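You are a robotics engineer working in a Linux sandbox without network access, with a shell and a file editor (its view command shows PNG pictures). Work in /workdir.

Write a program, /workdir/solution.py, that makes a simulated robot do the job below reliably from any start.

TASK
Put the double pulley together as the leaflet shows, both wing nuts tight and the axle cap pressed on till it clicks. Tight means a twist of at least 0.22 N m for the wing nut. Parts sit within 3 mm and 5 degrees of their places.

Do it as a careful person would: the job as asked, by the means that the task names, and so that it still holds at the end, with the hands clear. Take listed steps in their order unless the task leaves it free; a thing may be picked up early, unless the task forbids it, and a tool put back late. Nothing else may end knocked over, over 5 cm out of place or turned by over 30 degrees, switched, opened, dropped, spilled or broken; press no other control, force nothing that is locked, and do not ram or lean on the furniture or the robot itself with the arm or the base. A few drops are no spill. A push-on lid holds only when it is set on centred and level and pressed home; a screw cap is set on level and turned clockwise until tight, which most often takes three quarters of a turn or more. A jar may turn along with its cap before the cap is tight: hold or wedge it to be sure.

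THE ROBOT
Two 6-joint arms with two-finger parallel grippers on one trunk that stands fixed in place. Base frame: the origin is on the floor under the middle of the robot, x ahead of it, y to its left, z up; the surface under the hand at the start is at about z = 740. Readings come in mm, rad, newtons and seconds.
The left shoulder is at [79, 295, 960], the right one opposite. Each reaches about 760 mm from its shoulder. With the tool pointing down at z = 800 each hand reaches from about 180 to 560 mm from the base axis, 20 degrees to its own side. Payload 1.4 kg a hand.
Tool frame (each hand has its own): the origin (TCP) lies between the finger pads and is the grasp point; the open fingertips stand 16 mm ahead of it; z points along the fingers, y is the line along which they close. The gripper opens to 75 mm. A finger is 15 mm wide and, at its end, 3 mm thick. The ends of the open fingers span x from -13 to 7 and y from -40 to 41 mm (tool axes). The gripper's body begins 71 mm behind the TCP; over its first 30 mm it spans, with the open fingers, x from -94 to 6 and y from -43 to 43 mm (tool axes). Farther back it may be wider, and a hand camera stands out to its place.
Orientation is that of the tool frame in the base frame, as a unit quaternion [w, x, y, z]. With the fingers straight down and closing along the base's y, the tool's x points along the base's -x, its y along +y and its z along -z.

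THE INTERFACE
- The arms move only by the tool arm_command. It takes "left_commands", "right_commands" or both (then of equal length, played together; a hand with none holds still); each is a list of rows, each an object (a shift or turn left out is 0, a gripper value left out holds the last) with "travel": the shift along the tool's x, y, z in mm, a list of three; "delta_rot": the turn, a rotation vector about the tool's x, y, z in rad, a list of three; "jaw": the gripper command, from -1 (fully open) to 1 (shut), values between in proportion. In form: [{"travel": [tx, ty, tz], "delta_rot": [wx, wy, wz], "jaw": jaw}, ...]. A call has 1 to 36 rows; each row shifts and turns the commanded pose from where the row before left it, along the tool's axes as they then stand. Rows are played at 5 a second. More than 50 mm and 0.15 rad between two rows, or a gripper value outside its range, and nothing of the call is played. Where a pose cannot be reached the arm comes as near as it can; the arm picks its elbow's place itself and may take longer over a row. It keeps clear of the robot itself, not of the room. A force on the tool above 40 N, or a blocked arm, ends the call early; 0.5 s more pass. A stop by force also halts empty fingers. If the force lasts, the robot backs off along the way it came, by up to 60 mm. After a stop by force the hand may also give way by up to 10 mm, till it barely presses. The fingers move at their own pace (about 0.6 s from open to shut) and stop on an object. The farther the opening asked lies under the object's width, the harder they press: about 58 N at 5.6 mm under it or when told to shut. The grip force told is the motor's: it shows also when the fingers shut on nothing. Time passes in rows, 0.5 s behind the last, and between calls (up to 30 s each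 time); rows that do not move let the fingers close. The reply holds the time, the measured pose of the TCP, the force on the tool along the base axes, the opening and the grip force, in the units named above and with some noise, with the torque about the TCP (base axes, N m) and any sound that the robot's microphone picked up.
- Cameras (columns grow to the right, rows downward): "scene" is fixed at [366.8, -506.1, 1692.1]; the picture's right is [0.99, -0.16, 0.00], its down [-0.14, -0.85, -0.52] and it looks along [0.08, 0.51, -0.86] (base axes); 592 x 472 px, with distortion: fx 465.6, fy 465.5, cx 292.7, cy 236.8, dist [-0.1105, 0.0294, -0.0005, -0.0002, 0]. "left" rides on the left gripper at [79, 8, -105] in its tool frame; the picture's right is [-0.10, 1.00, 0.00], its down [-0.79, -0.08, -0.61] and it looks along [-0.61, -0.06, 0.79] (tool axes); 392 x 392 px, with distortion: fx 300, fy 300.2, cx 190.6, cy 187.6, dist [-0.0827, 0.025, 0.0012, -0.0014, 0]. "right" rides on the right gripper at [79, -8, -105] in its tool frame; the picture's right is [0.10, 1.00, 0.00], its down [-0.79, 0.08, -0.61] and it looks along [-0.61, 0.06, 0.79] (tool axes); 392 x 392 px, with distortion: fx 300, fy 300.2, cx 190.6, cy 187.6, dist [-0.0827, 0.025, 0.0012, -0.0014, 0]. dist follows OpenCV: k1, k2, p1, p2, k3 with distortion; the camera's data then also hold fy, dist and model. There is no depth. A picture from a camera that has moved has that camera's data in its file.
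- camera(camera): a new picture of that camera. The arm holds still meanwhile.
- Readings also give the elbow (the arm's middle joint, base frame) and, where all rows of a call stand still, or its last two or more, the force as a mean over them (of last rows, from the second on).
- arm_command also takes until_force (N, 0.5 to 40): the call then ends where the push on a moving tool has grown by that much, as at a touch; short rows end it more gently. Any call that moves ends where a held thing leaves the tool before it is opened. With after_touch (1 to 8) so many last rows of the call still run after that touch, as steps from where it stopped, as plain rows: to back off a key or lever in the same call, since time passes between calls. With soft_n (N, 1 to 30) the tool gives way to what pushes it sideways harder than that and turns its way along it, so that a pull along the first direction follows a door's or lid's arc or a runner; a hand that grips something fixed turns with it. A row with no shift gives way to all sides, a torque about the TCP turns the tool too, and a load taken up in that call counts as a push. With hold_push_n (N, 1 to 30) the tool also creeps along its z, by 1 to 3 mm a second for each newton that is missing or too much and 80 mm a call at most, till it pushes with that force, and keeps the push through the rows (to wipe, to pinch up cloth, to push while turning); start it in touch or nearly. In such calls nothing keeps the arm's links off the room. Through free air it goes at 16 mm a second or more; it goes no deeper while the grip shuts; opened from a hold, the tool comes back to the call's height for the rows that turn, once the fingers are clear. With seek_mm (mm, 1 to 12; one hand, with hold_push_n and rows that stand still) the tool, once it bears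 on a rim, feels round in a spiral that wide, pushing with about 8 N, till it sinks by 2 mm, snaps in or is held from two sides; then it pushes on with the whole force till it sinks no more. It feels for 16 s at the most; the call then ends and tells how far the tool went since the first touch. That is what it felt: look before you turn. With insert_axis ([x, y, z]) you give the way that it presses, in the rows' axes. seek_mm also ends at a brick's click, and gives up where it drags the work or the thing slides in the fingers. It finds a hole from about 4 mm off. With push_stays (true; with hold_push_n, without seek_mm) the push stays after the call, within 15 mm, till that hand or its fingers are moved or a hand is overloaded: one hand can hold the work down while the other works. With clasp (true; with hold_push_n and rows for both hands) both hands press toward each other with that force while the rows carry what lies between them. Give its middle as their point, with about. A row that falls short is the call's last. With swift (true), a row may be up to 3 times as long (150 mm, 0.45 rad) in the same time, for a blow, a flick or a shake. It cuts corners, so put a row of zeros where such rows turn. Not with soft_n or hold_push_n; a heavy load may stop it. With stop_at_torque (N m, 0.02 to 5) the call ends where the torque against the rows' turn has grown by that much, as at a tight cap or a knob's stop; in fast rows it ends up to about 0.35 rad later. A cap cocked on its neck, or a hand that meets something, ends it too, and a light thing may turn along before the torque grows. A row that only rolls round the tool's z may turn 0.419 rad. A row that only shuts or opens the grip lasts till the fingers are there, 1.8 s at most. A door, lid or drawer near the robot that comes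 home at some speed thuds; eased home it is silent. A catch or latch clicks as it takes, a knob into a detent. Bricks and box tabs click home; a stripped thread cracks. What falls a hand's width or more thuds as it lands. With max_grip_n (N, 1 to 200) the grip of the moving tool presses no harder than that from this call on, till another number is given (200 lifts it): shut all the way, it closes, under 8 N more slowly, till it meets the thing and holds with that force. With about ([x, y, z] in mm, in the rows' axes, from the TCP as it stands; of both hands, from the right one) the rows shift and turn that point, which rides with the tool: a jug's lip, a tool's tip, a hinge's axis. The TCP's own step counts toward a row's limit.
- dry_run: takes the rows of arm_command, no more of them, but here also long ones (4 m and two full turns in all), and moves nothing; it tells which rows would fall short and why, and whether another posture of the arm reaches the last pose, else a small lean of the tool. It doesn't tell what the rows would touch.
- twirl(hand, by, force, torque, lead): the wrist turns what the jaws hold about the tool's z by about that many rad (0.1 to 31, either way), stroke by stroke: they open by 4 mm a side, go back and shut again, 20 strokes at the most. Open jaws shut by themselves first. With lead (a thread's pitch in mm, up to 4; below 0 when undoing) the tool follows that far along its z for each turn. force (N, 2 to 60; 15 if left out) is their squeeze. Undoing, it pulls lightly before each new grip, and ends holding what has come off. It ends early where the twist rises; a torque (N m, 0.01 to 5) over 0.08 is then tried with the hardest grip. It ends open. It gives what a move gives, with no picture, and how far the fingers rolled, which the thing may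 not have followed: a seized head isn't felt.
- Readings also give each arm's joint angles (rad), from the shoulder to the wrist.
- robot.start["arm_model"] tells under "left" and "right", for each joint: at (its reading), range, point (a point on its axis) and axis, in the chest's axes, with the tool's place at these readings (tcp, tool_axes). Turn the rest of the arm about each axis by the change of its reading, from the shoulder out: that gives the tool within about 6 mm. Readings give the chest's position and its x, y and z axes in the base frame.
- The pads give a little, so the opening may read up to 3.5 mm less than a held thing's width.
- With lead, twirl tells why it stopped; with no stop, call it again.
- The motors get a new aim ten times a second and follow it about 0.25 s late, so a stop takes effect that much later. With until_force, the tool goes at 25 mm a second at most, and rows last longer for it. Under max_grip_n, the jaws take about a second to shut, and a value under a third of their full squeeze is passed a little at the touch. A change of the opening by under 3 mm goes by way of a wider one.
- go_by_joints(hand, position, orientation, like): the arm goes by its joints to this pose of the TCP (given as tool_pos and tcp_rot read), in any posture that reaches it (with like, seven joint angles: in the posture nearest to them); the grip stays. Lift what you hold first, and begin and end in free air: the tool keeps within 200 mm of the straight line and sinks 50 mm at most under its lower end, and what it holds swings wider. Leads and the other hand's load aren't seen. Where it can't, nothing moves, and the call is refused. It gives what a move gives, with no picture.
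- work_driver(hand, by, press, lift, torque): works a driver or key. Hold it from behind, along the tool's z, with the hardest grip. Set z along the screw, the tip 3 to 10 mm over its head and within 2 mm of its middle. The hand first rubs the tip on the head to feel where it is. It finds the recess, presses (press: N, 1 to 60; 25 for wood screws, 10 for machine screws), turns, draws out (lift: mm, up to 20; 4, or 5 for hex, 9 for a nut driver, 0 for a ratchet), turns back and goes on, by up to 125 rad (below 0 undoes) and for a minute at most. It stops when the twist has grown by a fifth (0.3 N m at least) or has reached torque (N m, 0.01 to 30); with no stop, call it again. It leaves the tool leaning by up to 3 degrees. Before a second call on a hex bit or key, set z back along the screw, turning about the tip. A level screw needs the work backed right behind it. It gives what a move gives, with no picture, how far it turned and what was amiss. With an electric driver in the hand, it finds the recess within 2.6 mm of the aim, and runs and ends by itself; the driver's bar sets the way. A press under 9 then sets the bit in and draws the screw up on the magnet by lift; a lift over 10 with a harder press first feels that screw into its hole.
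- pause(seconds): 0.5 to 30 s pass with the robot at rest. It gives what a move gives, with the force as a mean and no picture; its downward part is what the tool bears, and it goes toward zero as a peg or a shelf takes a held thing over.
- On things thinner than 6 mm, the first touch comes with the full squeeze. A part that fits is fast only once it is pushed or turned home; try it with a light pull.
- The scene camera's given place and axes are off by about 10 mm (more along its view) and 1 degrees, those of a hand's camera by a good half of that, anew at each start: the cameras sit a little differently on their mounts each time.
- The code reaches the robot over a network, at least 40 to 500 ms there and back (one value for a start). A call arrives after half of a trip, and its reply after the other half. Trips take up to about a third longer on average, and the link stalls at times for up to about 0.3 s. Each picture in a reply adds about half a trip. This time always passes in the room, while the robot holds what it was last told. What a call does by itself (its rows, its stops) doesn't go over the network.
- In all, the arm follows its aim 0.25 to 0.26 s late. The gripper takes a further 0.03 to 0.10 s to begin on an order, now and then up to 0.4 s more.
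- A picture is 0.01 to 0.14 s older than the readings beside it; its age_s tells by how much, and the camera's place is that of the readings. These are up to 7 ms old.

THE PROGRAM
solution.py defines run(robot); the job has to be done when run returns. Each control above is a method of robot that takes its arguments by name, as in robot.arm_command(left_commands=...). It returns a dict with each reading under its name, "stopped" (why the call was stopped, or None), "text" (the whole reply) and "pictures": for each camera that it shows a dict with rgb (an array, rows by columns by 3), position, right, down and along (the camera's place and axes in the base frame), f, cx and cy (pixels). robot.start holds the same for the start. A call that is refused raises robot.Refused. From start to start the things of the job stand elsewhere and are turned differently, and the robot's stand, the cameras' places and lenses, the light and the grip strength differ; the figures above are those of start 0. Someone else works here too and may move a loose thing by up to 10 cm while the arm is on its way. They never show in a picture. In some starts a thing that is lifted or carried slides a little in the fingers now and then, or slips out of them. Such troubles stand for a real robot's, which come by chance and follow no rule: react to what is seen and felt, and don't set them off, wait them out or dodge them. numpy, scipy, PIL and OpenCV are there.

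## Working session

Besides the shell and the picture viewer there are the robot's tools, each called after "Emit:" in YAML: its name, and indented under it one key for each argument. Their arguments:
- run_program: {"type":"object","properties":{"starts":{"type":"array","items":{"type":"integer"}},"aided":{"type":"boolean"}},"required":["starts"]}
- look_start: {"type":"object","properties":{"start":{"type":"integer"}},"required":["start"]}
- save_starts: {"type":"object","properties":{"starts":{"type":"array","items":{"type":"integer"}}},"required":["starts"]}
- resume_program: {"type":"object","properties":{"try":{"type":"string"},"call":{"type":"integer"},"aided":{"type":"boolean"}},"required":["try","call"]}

Start 0 reads:
time: 0.0
left_tool_pos: [336.2, 210.3, 960.1]
left_tcp_rot: [0.004, 0.0, 1.0, 0.001]
left_force: [0.2, 0.5, 0.3]
left_moment: [0.01, -0.03, -0.01]
left_width: 75.0
left_gripper_force: 0.2
left_joint angles: [0.274, 0.225, 0.0, 1.651, 1.258, 1.576, 0.276]
left_elbow: [135.9, 278.1, 1216.9]
right_tool_pos: [293.0, -420.1, 1001.4]
right_tcp_rot: [0.004, 0.004, 1.0, -0.012]
right_force: [0.1, 0.0, -0.1]
right_moment: [0.0, 0.0, 0.0]
right_width: 75.0
right_gripper_force: 0.1
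right_joint angles: [-0.398, 0.103, 0.0, 1.632, 1.393, 1.592, -0.391]
right_elbow: [103.0, -318.0, 1222.9]
chest position: [-0.1, 0.1, 960.0]
chest axes: [[1.0, -0.0004, 0.0], [0.0004, 1.0, 0.0], [0.0, 0.0, 1.0]]
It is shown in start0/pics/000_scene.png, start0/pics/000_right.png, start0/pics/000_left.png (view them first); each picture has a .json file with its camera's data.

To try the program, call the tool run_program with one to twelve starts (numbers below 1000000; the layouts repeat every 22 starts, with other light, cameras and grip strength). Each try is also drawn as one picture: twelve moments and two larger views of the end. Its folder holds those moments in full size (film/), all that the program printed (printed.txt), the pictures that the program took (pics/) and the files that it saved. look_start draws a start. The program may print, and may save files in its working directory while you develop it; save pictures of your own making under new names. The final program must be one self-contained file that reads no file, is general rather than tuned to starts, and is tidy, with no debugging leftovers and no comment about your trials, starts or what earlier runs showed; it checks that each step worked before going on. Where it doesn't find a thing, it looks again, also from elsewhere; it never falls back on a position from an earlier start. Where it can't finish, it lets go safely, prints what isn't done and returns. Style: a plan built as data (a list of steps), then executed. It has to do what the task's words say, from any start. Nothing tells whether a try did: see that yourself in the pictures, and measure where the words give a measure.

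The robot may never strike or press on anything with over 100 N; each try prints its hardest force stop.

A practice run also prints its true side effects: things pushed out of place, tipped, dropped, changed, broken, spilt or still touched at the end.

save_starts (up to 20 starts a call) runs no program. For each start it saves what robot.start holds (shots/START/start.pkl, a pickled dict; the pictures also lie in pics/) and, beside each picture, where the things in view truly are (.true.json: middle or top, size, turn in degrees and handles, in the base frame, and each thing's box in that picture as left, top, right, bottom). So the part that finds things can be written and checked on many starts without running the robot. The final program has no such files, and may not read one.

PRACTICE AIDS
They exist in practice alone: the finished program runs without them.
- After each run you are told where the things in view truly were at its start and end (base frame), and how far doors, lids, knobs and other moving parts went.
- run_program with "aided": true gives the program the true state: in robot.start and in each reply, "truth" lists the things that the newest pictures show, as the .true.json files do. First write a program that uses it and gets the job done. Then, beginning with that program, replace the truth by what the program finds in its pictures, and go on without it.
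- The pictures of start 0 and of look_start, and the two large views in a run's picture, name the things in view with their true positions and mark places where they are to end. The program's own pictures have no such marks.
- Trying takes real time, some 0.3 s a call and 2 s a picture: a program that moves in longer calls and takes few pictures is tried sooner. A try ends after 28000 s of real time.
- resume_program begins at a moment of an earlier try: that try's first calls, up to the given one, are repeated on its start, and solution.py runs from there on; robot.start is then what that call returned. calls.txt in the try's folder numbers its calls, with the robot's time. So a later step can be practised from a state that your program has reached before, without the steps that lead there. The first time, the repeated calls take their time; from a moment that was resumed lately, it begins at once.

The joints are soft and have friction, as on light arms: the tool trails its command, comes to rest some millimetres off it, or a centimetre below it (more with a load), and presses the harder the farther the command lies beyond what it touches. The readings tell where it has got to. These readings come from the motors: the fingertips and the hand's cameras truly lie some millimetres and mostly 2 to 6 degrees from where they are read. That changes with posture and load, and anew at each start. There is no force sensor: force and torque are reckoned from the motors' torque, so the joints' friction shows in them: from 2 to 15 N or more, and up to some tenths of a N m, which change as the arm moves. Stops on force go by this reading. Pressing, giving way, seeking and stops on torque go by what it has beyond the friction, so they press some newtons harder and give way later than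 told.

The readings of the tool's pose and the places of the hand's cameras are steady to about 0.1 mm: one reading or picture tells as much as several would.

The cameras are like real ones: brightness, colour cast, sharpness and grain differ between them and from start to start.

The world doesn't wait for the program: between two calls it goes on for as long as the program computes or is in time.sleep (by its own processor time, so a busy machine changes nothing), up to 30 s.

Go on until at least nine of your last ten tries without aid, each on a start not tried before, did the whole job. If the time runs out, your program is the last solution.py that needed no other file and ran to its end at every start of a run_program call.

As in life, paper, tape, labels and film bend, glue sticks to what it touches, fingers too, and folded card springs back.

```bash
cd /workdir; ls -laR . | head -50; cat start0/pics/*.json; nproc; free -g; python3 -c "import cv2, scipy, numpy; print(cv2.__version__, scipy.__version__, numpy.__version__)"; pip list 2>/dev/null
```

```text
.:
total 16
drwxr-xr-x  4 agent agent 4096 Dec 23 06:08 .
drwxr-xr-x 22 root  root  4096 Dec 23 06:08 ..
drwxr-xr-x  2 agent agent 4096 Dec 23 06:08 pics
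drwxr-xr-x  3 agent agent 4096 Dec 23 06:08 start0

./pics:
total 8
drwxr-xr-x 2 agent agent 4096 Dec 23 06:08 .
drwxr-xr-x 4 agent agent 4096 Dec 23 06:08 ..

./start0:
total 12
drwxr-xr-x 3 agent agent 4096 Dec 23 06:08 .
drwxr-xr-x 4 agent agent 4096 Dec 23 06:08 ..
drwxr-xr-x 2 agent agent 4096 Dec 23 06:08 pics

./start0/pics:
total 816
drwxr-xr-x 2 agent agent   4096 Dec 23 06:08 .
drwxr-xr-x 3 agent agent   4096 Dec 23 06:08 ..
-rw-r--r-- 1 agent agent    275 Jan  1  1970 000_left.json
-rw-r--r-- 1 agent agent 185336 Jan  1  1970 000_left.png
-rw-r--r-- 1 agent agent    275 Jan  1  1970 000_right.json
-rw-r--r-- 1 agent agent 184360 Jan  1  1970 000_right.png
-rw-r--r-- 1 agent agent    276 Jan  1  1970 000_scene.json
-rw-r--r-- 1 agent agent 436391 Jan  1  1970 000_scene.png
{"position": [256.2, 217.4, 1063.9], "right": [0.0976, 0.9952, 0.0029], "down": [0.7816, -0.0784, 0.6188], "along": [0.6161, -0.0581, -0.7856], "f": 300.0, "cx": 190.6, "cy": 187.6, "fy": 300.2, "dist": [-0.0827, 0.025, 0.0012, -0.0014, 0], "model": "radial", "age_s": 0.045}{"position": [213.9, -424.7, 1105.8], "right": [-0.0902, 0.9956, -0.0258], "down": [0.7831, 0.0869, 0.6158], "along": [0.6154, 0.0353, -0.7875], "f": 300.0, "cx": 190.6, "cy": 187.6, "fy": 300.2, "dist": [-0.0827, 0.025, 0.0012, -0.0014, 0], "model": "radial", "age_s": 0.03}{"position": [366.8, -506.1, 1692.1], "right": [0.9869, -0.1611, 0.0], "down": [-0.138, -0.8453, -0.5161], "along": [0.0832, 0.5094, -0.8565], "f": 465.6, "cx": 292.7, "cy": 236.8, "fy": 465.5, "dist": [-0.1105, 0.0294, -0.0005, -0.0002, 0], "model": "radial", "age_s": 0.027}2
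               total        used        free      shared  buff/cache   available
Mem:               3           0           3           0           0           3
Swap:              0           0           0
4.12.0 1.16.1 2.3.5
```

View /workdir/start0/pics/000_scene.png

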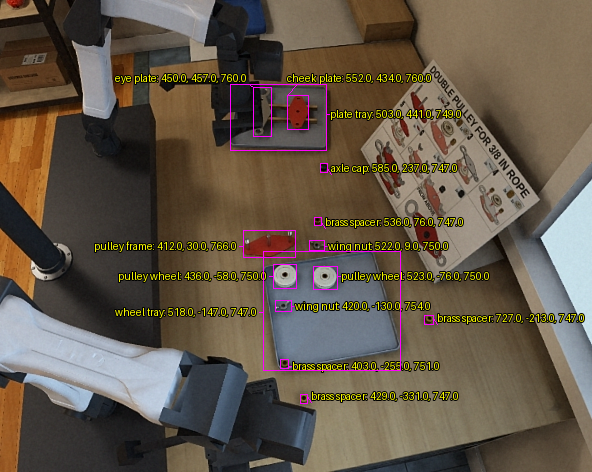

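View /workdir/start0/pics/000_right.png

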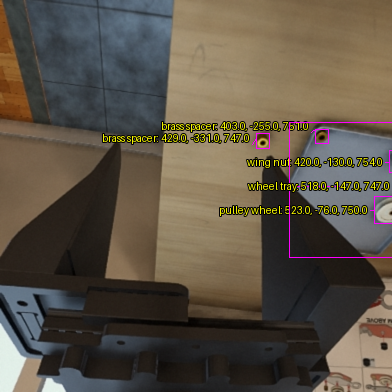

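View /workdir/start0/pics/000_left.png

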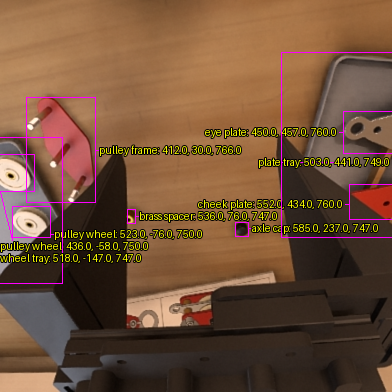

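Emit:
save_starts:
  starts: [0,1,2,3,4,5,6,7,8,9,10,11,12,13,14,15,16,17,18,19]

```text
shots/0: start.pkl, pics/000_scene.true.json, pics/000_right.true.json, pics/000_left.true.json
shots/1: start.pkl, pics/000_scene.true.json, pics/000_right.true.json, pics/000_left.true.json
shots/2: start.pkl, pics/000_scene.true.json, pics/000_right.true.json, pics/000_left.true.json
shots/3: start.pkl, pics/000_scene.true.json, pics/000_right.true.json, pics/000_left.true.json
shots/4: start.pkl, pics/000_scene.true.json, pics/000_right.true.json, pics/000_left.true.json
shots/5: start.pkl, pics/000_scene.true.json, pics/000_right.true.json, pics/000_left.true.json
shots/6: start.pkl, pics/000_scene.true.json, pics/000_right.true.json, pics/000_left.true.json
shots/7: start.pkl, pics/000_scene.true.json, pics/000_right.true.json, pics/000_left.true.json
shots/8: start.pkl, pics/000_scene.true.json, pics/000_right.true.json, pics/000_left.true.json
shots/9: start.pkl, pics/000_scene.true.json, pics/000_right.true.json, pics/000_left.true.json
shots/10: start.pkl, pics/000_scene.true.json, pics/000_right.true.json, pics/000_left.true.json
shots/11: start.pkl, pics/000_scene.true.json, pics/000_right.true.json, pics/000_left.true.json
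shots/12: start.pkl, pics/000_scene.true.json, pics/000_right.true.json, pics/000_left.true.json
shots/13: start.pkl, pics/000_scene.true.json, pics/000_right.true.json, pics/000_left.true.json
shots/14: start.pkl, pics/000_scene.true.json, pics/000_right.true.json, pics/000_left.true.json
shots/15: start.pkl, pics/000_scene.true.json, pics/000_right.true.json, pics/000_left.true.json
shots/16: start.pkl, pics/000_scene.true.json, pics/000_right.true.json, pics/000_left.true.json
shots/17: start.pkl, pics/000_scene.true.json, pics/000_right.true.json, pics/000_left.true.json
shots/18: start.pkl, pics/000_scene.true.json, pics/000_right.true.json, pics/000_left.true.json
shots/19: start.pkl, pics/000_scene.true.json, pics/000_right.true.json, pics/000_left.true.json
```

Emit:
save_starts:
  starts: [20,21,22,23,24,25,26,27,28,29,30,31,32,33,34,35,36,37,38,39]

```text
shots/20: start.pkl, pics/000_scene.true.json, pics/000_right.true.json, pics/000_left.true.json
shots/21: start.pkl, pics/000_scene.true.json, pics/000_right.true.json, pics/000_left.true.json
shots/22: start.pkl, pics/000_scene.true.json, pics/000_right.true.json, pics/000_left.true.json
shots/23: start.pkl, pics/000_scene.true.json, pics/000_right.true.json, pics/000_left.true.json
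shots/24: start.pkl, pics/000_scene.true.json, pics/000_right.true.json, pics/000_left.true.json
shots/25: start.pkl, pics/000_scene.true.json, pics/000_right.true.json, pics/000_left.true.json
shots/26: start.pkl, pics/000_scene.true.json, pics/000_right.true.json, pics/000_left.true.json
shots/27: start.pkl, pics/000_scene.true.json, pics/000_right.true.json, pics/000_left.true.json
shots/28: start.pkl, pics/000_scene.true.json, pics/000_right.true.json, pics/000_left.true.json
shots/29: start.pkl, pics/000_scene.true.json, pics/000_right.true.json, pics/000_left.true.json
shots/30: start.pkl, pics/000_scene.true.json, pics/000_right.true.json, pics/000_left.true.json
shots/31: start.pkl, pics/000_scene.true.json, pics/000_right.true.json, pics/000_left.true.json
shots/32: start.pkl, pics/000_scene.true.json, pics/000_right.true.json, pics/000_left.true.json
shots/33: start.pkl, pics/000_scene.true.json, pics/000_right.true.json, pics/000_left.true.json
shots/34: start.pkl, pics/000_scene.true.json, pics/000_right.true.json, pics/000_left.true.json
shots/35: start.pkl, pics/000_scene.true.json, pics/000_right.true.json, pics/000_left.true.json
shots/36: start.pkl, pics/000_scene.true.json, pics/000_right.true.json, pics/000_left.true.json
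shots/37: start.pkl, pics/000_scene.true.json, pics/000_right.true.json, pics/000_left.true.json
shots/38: start.pkl, pics/000_scene.true.json, pics/000_right.true.json, pics/000_left.true.json
shots/39: start.pkl, pics/000_scene.true.json, pics/000_right.true.json, pics/000_left.true.json
```

```bash
cd /workdir; ls shots/0 shots/0/pics; cat shots/0/pics/000_scene.true.json; echo; python3 -c "
import pickle
s=pickle.load(open('shots/0/start.pkl','rb'))
for k,v in s.items():
    if k=='pictures':
        for c,p in v.items(): print(c,{kk:(vv if kk!='rgb' else vv.shape) for kk,vv in p.items()})
    else: print(k,':',v)
"
```

```text
shots/0:
pics
start.pkl

shots/0/pics:
000_left.json
000_left.png
000_left.true.json
000_right.json
000_right.png
000_right.true.json
000_scene.json
000_scene.png
000_scene.true.json
{"time_s": 0.0, "things": [{"name": "pulley frame", "centre": [412.0, 30.0, 766.0], "size": [128.0, 59.0, 52.0], "yaw": -177.0, "tilt": 0, "foot_top_z": [740.0, 792.0], "box": [243, 230, 295, 257]}, {"name": "pulley wheel", "centre": [523.0, -76.0, 750.0], "size": [52.0, 52.0, 13.0], "yaw": 42.0, "tilt": 0, "foot_top_z": [744.0, 757.0], "box": [313, 266, 337, 289]}, {"name": "cheek plate", "centre": [552.0, 434.0, 760.0], "size": [128.0, 59.0, 4.0], "yaw": -102.0, "tilt": 0, "foot_top_z": [758.0, 762.0], "box": [287, 95, 308, 129]}, {"name": "eye plate", "centre": [450.0, 457.0, 760.0], "size": [191.0, 59.0, 4.0], "yaw": -102.0, "tilt": 0, "foot_top_z": [758.0, 762.0], "box": [253, 87, 271, 136]}, {"name": "brass spacer", "centre": [403.0, -255.0, 751.0], "size": [16.0, 16.0, 14.0], "yaw": 84.0, "tilt": 0, "foot_top_z": [744.0, 758.0], "box": [280, 359, 288, 368]}, {"name": "brass spacer", "centre": [536.0, 76.0, 747.0], "size": [16.0, 16.0, 14.0], "yaw": -2.0,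 "tilt": 0, "foot_top_z": [740.0, 754.0], "box": [314, 217, 321, 225]}, {"name": "pulley wheel", "centre": [436.0, -58.0, 750.0], "size": [52.0, 52.0, 13.0], "yaw": -102.0, "tilt": 0, "foot_top_z": [744.0, 757.0], "box": [273, 264, 296, 288]}, {"name": "brass spacer", "centre": [727.0, -213.0, 747.0], "size": [16.0, 16.0, 14.0], "yaw": 64.0, "tilt": 0, "foot_top_z": [740.0, 754.0], "box": [424, 315, 433, 324]}, {"name": "brass spacer", "centre": [429.0, -331.0, 747.0], "size": [16.0, 16.0, 14.0], "yaw": -45.0, "tilt": 0, "foot_top_z": [740.0, 754.0], "box": [300, 394, 307, 403]}, {"name": "wing nut", "centre": [522.0, 9.0, 750.0], "size": [38.0, 16.0, 20.0], "yaw": -27.0, "tilt": 0, "foot_top_z": [740.0, 760.0], "box": [309, 240, 324, 250]}, {"name": "wing nut", "centre": [420.0, -130.0, 754.0], "size": [38.0, 16.0, 20.0], "yaw": -161.0, "tilt": 0, "foot_top_z": [744.0, 764.0], "box": [275, 300, 291, 311]}, {"name": "axle cap", "centre": [585.0, 237.0, 747.0], "size": [18.0, 18.0, 15.0], "yaw": -179.0, "tilt": 0, "foot_top_z": [740.0, 755.0], "box": [320, 163, 327, 172]}, {"name": "plate tray", "centre": [503.0, 441.0, 749.0], "size": [240.0, 260.0, 18.0], "yaw": -102.0, "tilt": 0, "foot_top_z": [740.0, 758.0], "box": [230, 84, 326, 150]}, {"name": "wheel tray", "centre": [518.0, -147.0, 747.0], "size": [240.0, 260.0, 14.0], "yaw": -90.0, "tilt": 0, "foot_top_z": [740.0, 754.0], "box": [263, 251, 400, 370]}]}
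stopped : None
text : time: 0.0
left_tool_pos: [336.2, 210.3, 960.1]
left_tcp_rot: [0.004, 0.0, 1.0, 0.001]
left_force: [0.2, 0.5, 0.3]
left_moment: [0.01, -0.03, -0.01]
left_width: 75.0
left_gripper_force: 0.2
left_joint angles: [0.274, 0.225, 0.0, 1.651, 1.258, 1.576, 0.276]
left_elbow: [135.9, 278.1, 1216.9]
right_tool_pos: [293.0, -420.1, 1001.4]
right_tcp_rot: [0.004, 0.004, 1.0, -0.012]
right_force: [0.1, 0.0, -0.1]
right_moment: [0.0, 0.0, 0.0]
right_width: 75.0
right_gripper_force: 0.1
right_joint angles: [-0.398, 0.103, 0.0, 1.632, 1.393, 1.592, -0.391]
right_elbow: [103.0, -318.0, 1222.9]
chest position: [-0.1, 0.1, 960.0]
chest axes: [[1.0, -0.0004, 0.0], [0.0004, 1.0, 0.0], [0.0, 0.0, 1.0]]
time : 0.0
left_tool_pos : [336.2, 210.3, 960.1]
left_tcp_rot : [0.004, 0.0, 1.0, 0.001]
left_force : [0.2, 0.5, 0.3]
left_moment : [0.01, -0.03, -0.01]
left_width : 75.0
left_gripper_force : 0.2
left_joint angles : [0.274, 0.225, 0.0, 1.651, 1.258, 1.576, 0.276]
left_elbow : [135.9, 278.1, 1216.9]
right_tool_pos : [293.0, -420.1, 1001.4]
right_tcp_rot : [0.004, 0.004, 1.0, -0.012]
right_force : [0.1, 0.0, -0.1]
right_moment : [0.0, 0.0, 0.0]
right_width : 75.0
right_gripper_force : 0.1
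right_joint angles : [-0.398, 0.103, 0.0, 1.632, 1.393, 1.592, -0.391]
right_elbow : [103.0, -318.0, 1222.9]
chest position : [-0.1, 0.1, 960.0]
chest axes : [[1.0, -0.0004, 0.0], [0.0004, 1.0, 0.0], [0.0, 0.0, 1.0]]
scene {'position': array([ 366.8, -506.1, 1692.1]), 'right': array([ 0.9869, -0.1611,  0.    ]), 'down': array([-0.138 , -0.8453, -0.5161]), 'along': array([ 0.0832,  0.5094, -0.8565]), 'f': 465.6, 'cx': 292.7, 'cy': 236.8, 'fy': 465.5, 'dist': array([-0.1105,  0.0294, -0.0005, -0.0002,  0.    ]), 'model': 'radial', 'age_s': 0.027, 'rgb': (472, 592, 3)}
right {'position': array([ 213.9, -424.7, 1105.8]), 'right': array([-0.0902,  0.9956, -0.0258]), 'down': array([0.7831, 0.0869, 0.6158]), 'along': array([ 0.6154,  0.0353, -0.7875]), 'f': 300.0, 'cx': 190.6, 'cy': 187.6, 'fy': 300.2, 'dist': array([-0.0827,  0.025 ,  0.0012, -0.0014,  0.    ]), 'model': 'radial', 'age_s': 0.03, 'rgb': (392, 392, 3)}
left {'position': array([ 256.2,  217.4, 1063.9]), 'right': array([0.0976, 0.9952, 0.0029]), 'down': array([ 0.7816, -0.0784,  0.6188]), 'along': array([ 0.6161, -0.0581, -0.7856]), 'f': 300.0, 'cx': 190.6, 'cy': 187.6, 'fy': 300.2, 'dist': array([-0.0827,  0.025 ,  0.0012, -0.0014,  0.    ]), 'model': 'radial', 'age_s': 0.045, 'rgb': (392, 392, 3)}
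arm_model : {'left': {'at': [0.27471, 0.22567, 0.0, 1.65126, 1.25786, 1.57533, 0.27489], 'range': [[-2.58309, 3.01942], [-1.53589, 2.05949], [0.0, 0.0], [0.03491, 3.05433], [-1.53589, 1.53589], [0.03491, 3.10669], [-2.05949, 2.05949]], 'point': [[60.0, 300.0, -40.9], [79.2, 294.6, 0.0], [79.2, 294.6, 0.0], [136.1, 278.5, 257.3], [378.4, 210.3, 240.7], [416.9, 199.4, 166.9], [379.1, 210.2, 131.4]], 'axis': [[0.0, 0.0, -1.0], [0.2713, 0.9625, 0.0], [0.0, 0.0, 0.0], [0.2713, 0.9625, 0.0], [0.2713, 0.9625, 0.0], [0.9625, -0.2713, 0.0068], [-0.0077, -0.0025, 1.0]], 'slides': [False, False, False, False, False, False, False], 'tcp': [336.1, 210.5, 0.0], 'tool_axes': [[-1.0, -0.0002, -0.0077], [-0.0002, 1.0, 0.0025], [0.0077, 0.0025, -1.0]]}, 'right': {'at': [-0.39776, 0.10245, 0.0, 1.63171, 1.39225, 1.59122, -0.39078], 'range': [[-2.58309, 3.01942], [-1.53589, 2.05949], [0.0, 0.0], [0.03491, 3.05433], [-1.53589, 1.53589], [0.03491, 3.10669], [-2.05949, 2.05949]], 'point': [[60.0, -300.0, -40.9], [78.4, -307.7, 0.0], [78.4, -307.7, 0.0], [103.3, -318.2, 262.6], [335.2, -415.6, 282.0], [372.6, -431.4, 208.6], [336.4, -416.9, 172.7]], 'axis': [[0.0, 0.0, 1.0], [0.3874, 0.9219, 0.0], [0.0, 0.0, 0.0], [0.3874, 0.9219, 0.0], [0.3874, 0.9219, 0.0], [-0.9218, 0.3873, -0.0152], [0.0061, -0.0246, -0.9997]], 'slides': [False, False, False, False, False, False, False], 'tcp': [293.2, -419.8, 41.5], 'tool_axes': [[-1.0, 0.0071, -0.0063], [0.0072, 0.9997, -0.0246], [0.0061, -0.0246, -0.9997]]}}
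```

```bash
cd /workdir; mkdir -p tmp; python3 -c "
import pickle, numpy as np, cv2
from PIL import Image
for g in range(4):
    ims=[]
    for i in range(g*6,g*6+6):
        s=pickle.load(open(f'shots/{i}/start.pkl','rb'))
        im=s['pictures']['scene']['rgb'].copy()
        cv2.putText(im,str(i),(5,25),0,0.9,(255,255,0),2)
        ims.append(cv2.resize(im,(592,472)))
        print(i,s['pictures']['scene']['rgb'].shape,s['pictures']['left']['rgb'].shape,s['pictures']['scene']['position'],s['pictures']['scene']['f'],s['pictures']['left']['f'], s['left_tool_pos'], s['right_tool_pos'])
    Image.fromarray(np.vstack([np.hstack(ims[:3]),np.hstack(ims[3:])])).save(f'tmp/m{g}.png')
"
```

```text
0 (472, 592, 3) (392, 392, 3) [ 366.8 -506.1 1692.1] 465.6 300.0 [336.2, 210.3, 960.1] [293.0, -420.1, 1001.4]
1 (472, 592, 3) (392, 392, 3) [ 140.4 -198.6 1759.3] 521.4 300.0 [363.1, 214.3, 960.0] [277.0, -439.8, 958.1]
2 (472, 592, 3) (392, 392, 3) [  52.6  897.4 1144.7] 504.9 300.0 [282.2, 178.5, 1020.0] [286.3, -428.3, 1008.2]
3 (472, 592, 3) (392, 392, 3) [ 237.  -692.6 1582.7] 464.2 300.0 [258.1, 84.4, 1001.7] [236.6, -493.8, 959.5]
4 (472, 592, 3) (392, 392, 3) [ 156.5  667.5 1471.2] 491.2 300.0 [296.0, 157.7, 999.7] [309.3, -129.4, 960.2]
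5 (472, 592, 3) (392, 392, 3) [ 103.2 -134.3 1764.5] 502.7 300.0 [353.7, 375.2, 960.2] [307.3, -373.8, 954.2]
6 (472, 592, 3) (392, 392, 3) [ 286.1  834.  1357.2] 481.2 300.0 [301.8, 254.1, 988.7] [307.0, -379.2, 955.2]
7 (472, 592, 3) (392, 392, 3) [ 228.4 -564.6 1668. ] 471.5 300.0 [266.4, 454.4, 958.0] [255.6, -475.0, 988.2]
8 (472, 592, 3) (392, 392, 3) [ 169.5  743.6 1364.8] 488.9 300.0 [253.1, 100.5, 1010.3] [314.2, -99.2, 960.3]
9 (472, 592, 3) (392, 392, 3) [ 122.3 -711.8 1440.4] 481.1 300.0 [311.4, 126.0, 982.1] [353.5, -177.4, 959.9]
10 (472, 592, 3) (392, 392, 3) [-197.4 -983.9 1520.2] 575.7 300.0 [261.7, 83.8, 989.9] [346.7, -191.0, 959.6]
11 (472, 592, 3) (392, 392, 3) [  -2.9 -657.3 1328.4] 489.9 300.0 [318.4, 100.0, 960.9] [350.0, -179.0, 960.3]
12 (472, 592, 3) (392, 392, 3) [ 194.9 -463.9 1691. ] 476.4 300.0 [298.5, 150.3, 996.2] [277.0, -444.3, 1006.7]
13 (472, 592, 3) (392, 392, 3) [-136.9 -856.1 1656.9] 575.7 300.0 [271.3, 40.4, 994.9] [326.1, -222.4, 960.1]
14 (472, 592, 3) (392, 392, 3) [ -52.9 -820.5 1076.2] 575.7 300.0 [321.3, 95.6, 959.7] [238.2, -491.7, 998.6]
15 (472, 592, 3) (392, 392, 3) [ 209.3 -666.5 1538.3] 520.9 300.0 [266.6, 58.1, 960.5] [353.4, -175.8, 960.0]
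16 (472, 592, 3) (392, 392, 3) [  62.6 -677.6 1430.9] 542.7 300.0 [355.5, 175.8, 960.3] [313.5, -118.7, 994.9]
17 (472, 592, 3) (392, 392, 3) [ 222.7  259.6 1780.1] 525.9 300.0 [317.3, 238.9, 959.6] [291.1, -410.5, 959.0]
18 (472, 592, 3) (392, 392, 3) [ 358.9 -747.  1384.6] 476.9 300.0 [329.7, 219.5, 960.2] [316.7, -110.1, 987.2]
19 (472, 592, 3) (392, 392, 3) [ 354.8  507.4 1603.1] 511.2 300.0 [261.5, 77.0, 1011.8] [257.8, -465.5, 1001.6]
20 (472, 592, 3) (392, 392, 3) [ -14.4 -631.3 1326.4] 482.1 300.0 [299.3, 144.6, 1018.0] [293.6, -159.5, 989.0]
21 (472, 592, 3) (392, 392, 3) [ -76.7 -805.  1130.8] 521.6 300.0 [284.1, 424.7, 958.7] [311.9, -242.9, 1025.9]
22 (472, 592, 3) (392, 392, 3) [ 382.3 -626.3 1581.5] 523.3 300.0 [325.3, 225.4, 959.6] [290.3, -419.0, 959.4]
23 (472, 592, 3) (392, 392, 3) [ 226.4 -259.1 1771.6] 518.4 300.0 [350.1, 184.2, 960.1] [276.7, -439.9, 958.3]
```

View /workdir/tmp/m0.png

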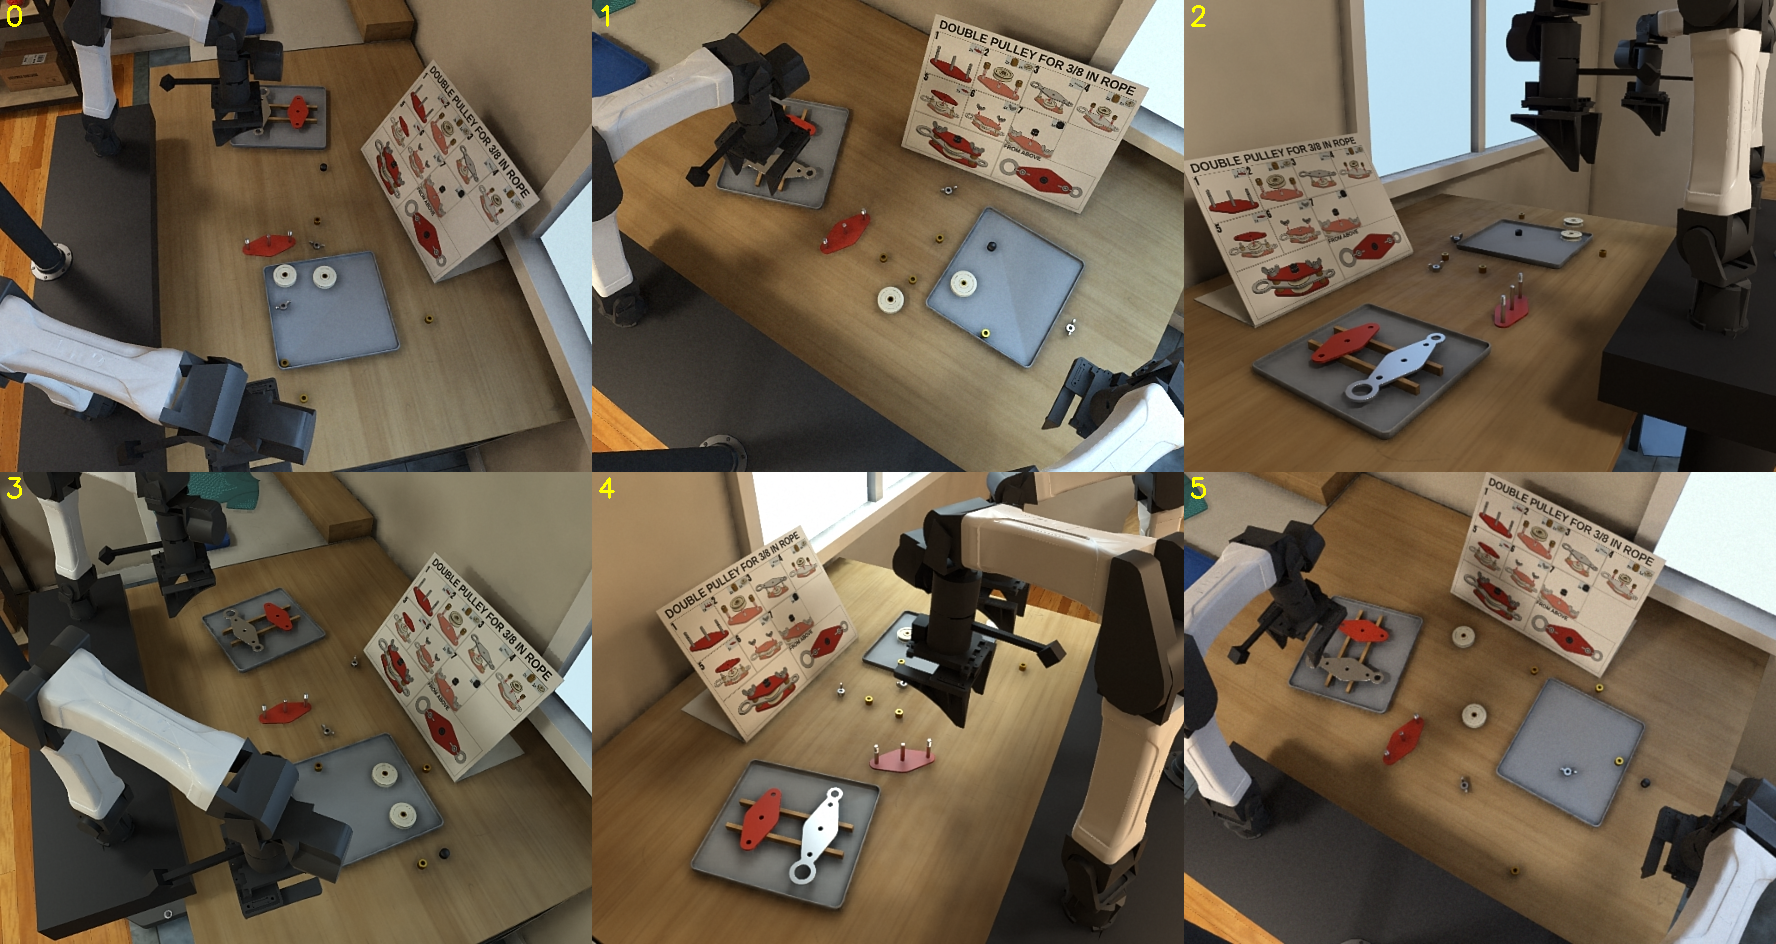

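View /workdir/tmp/m1.png

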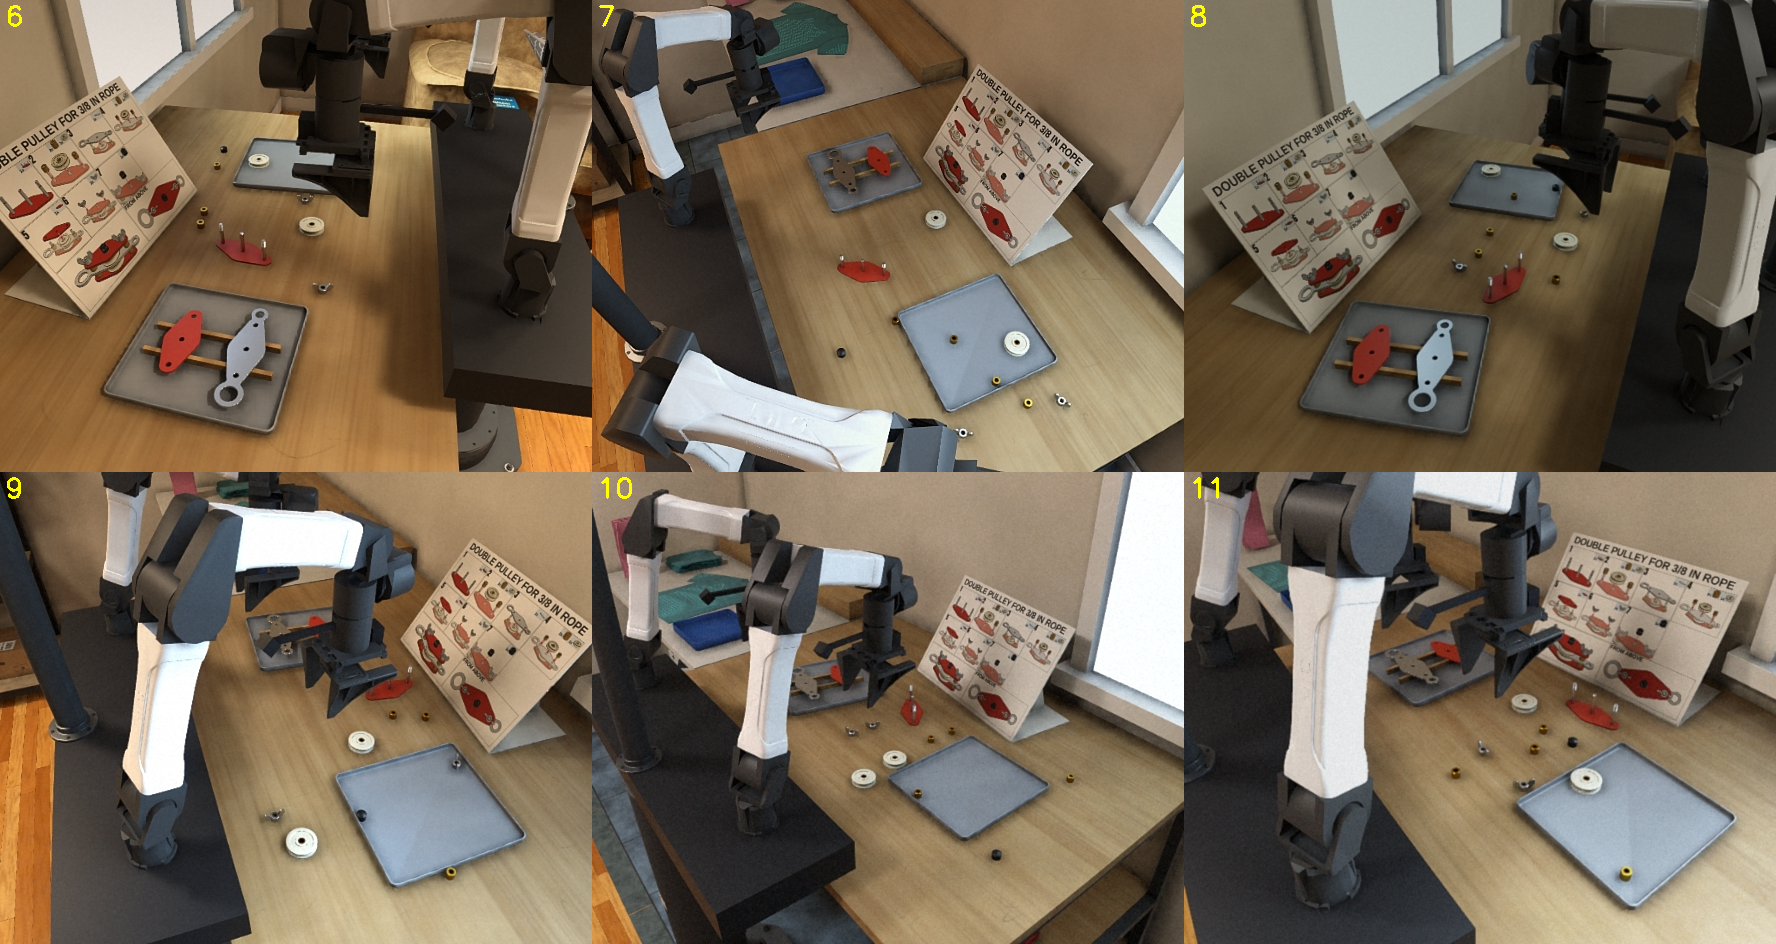

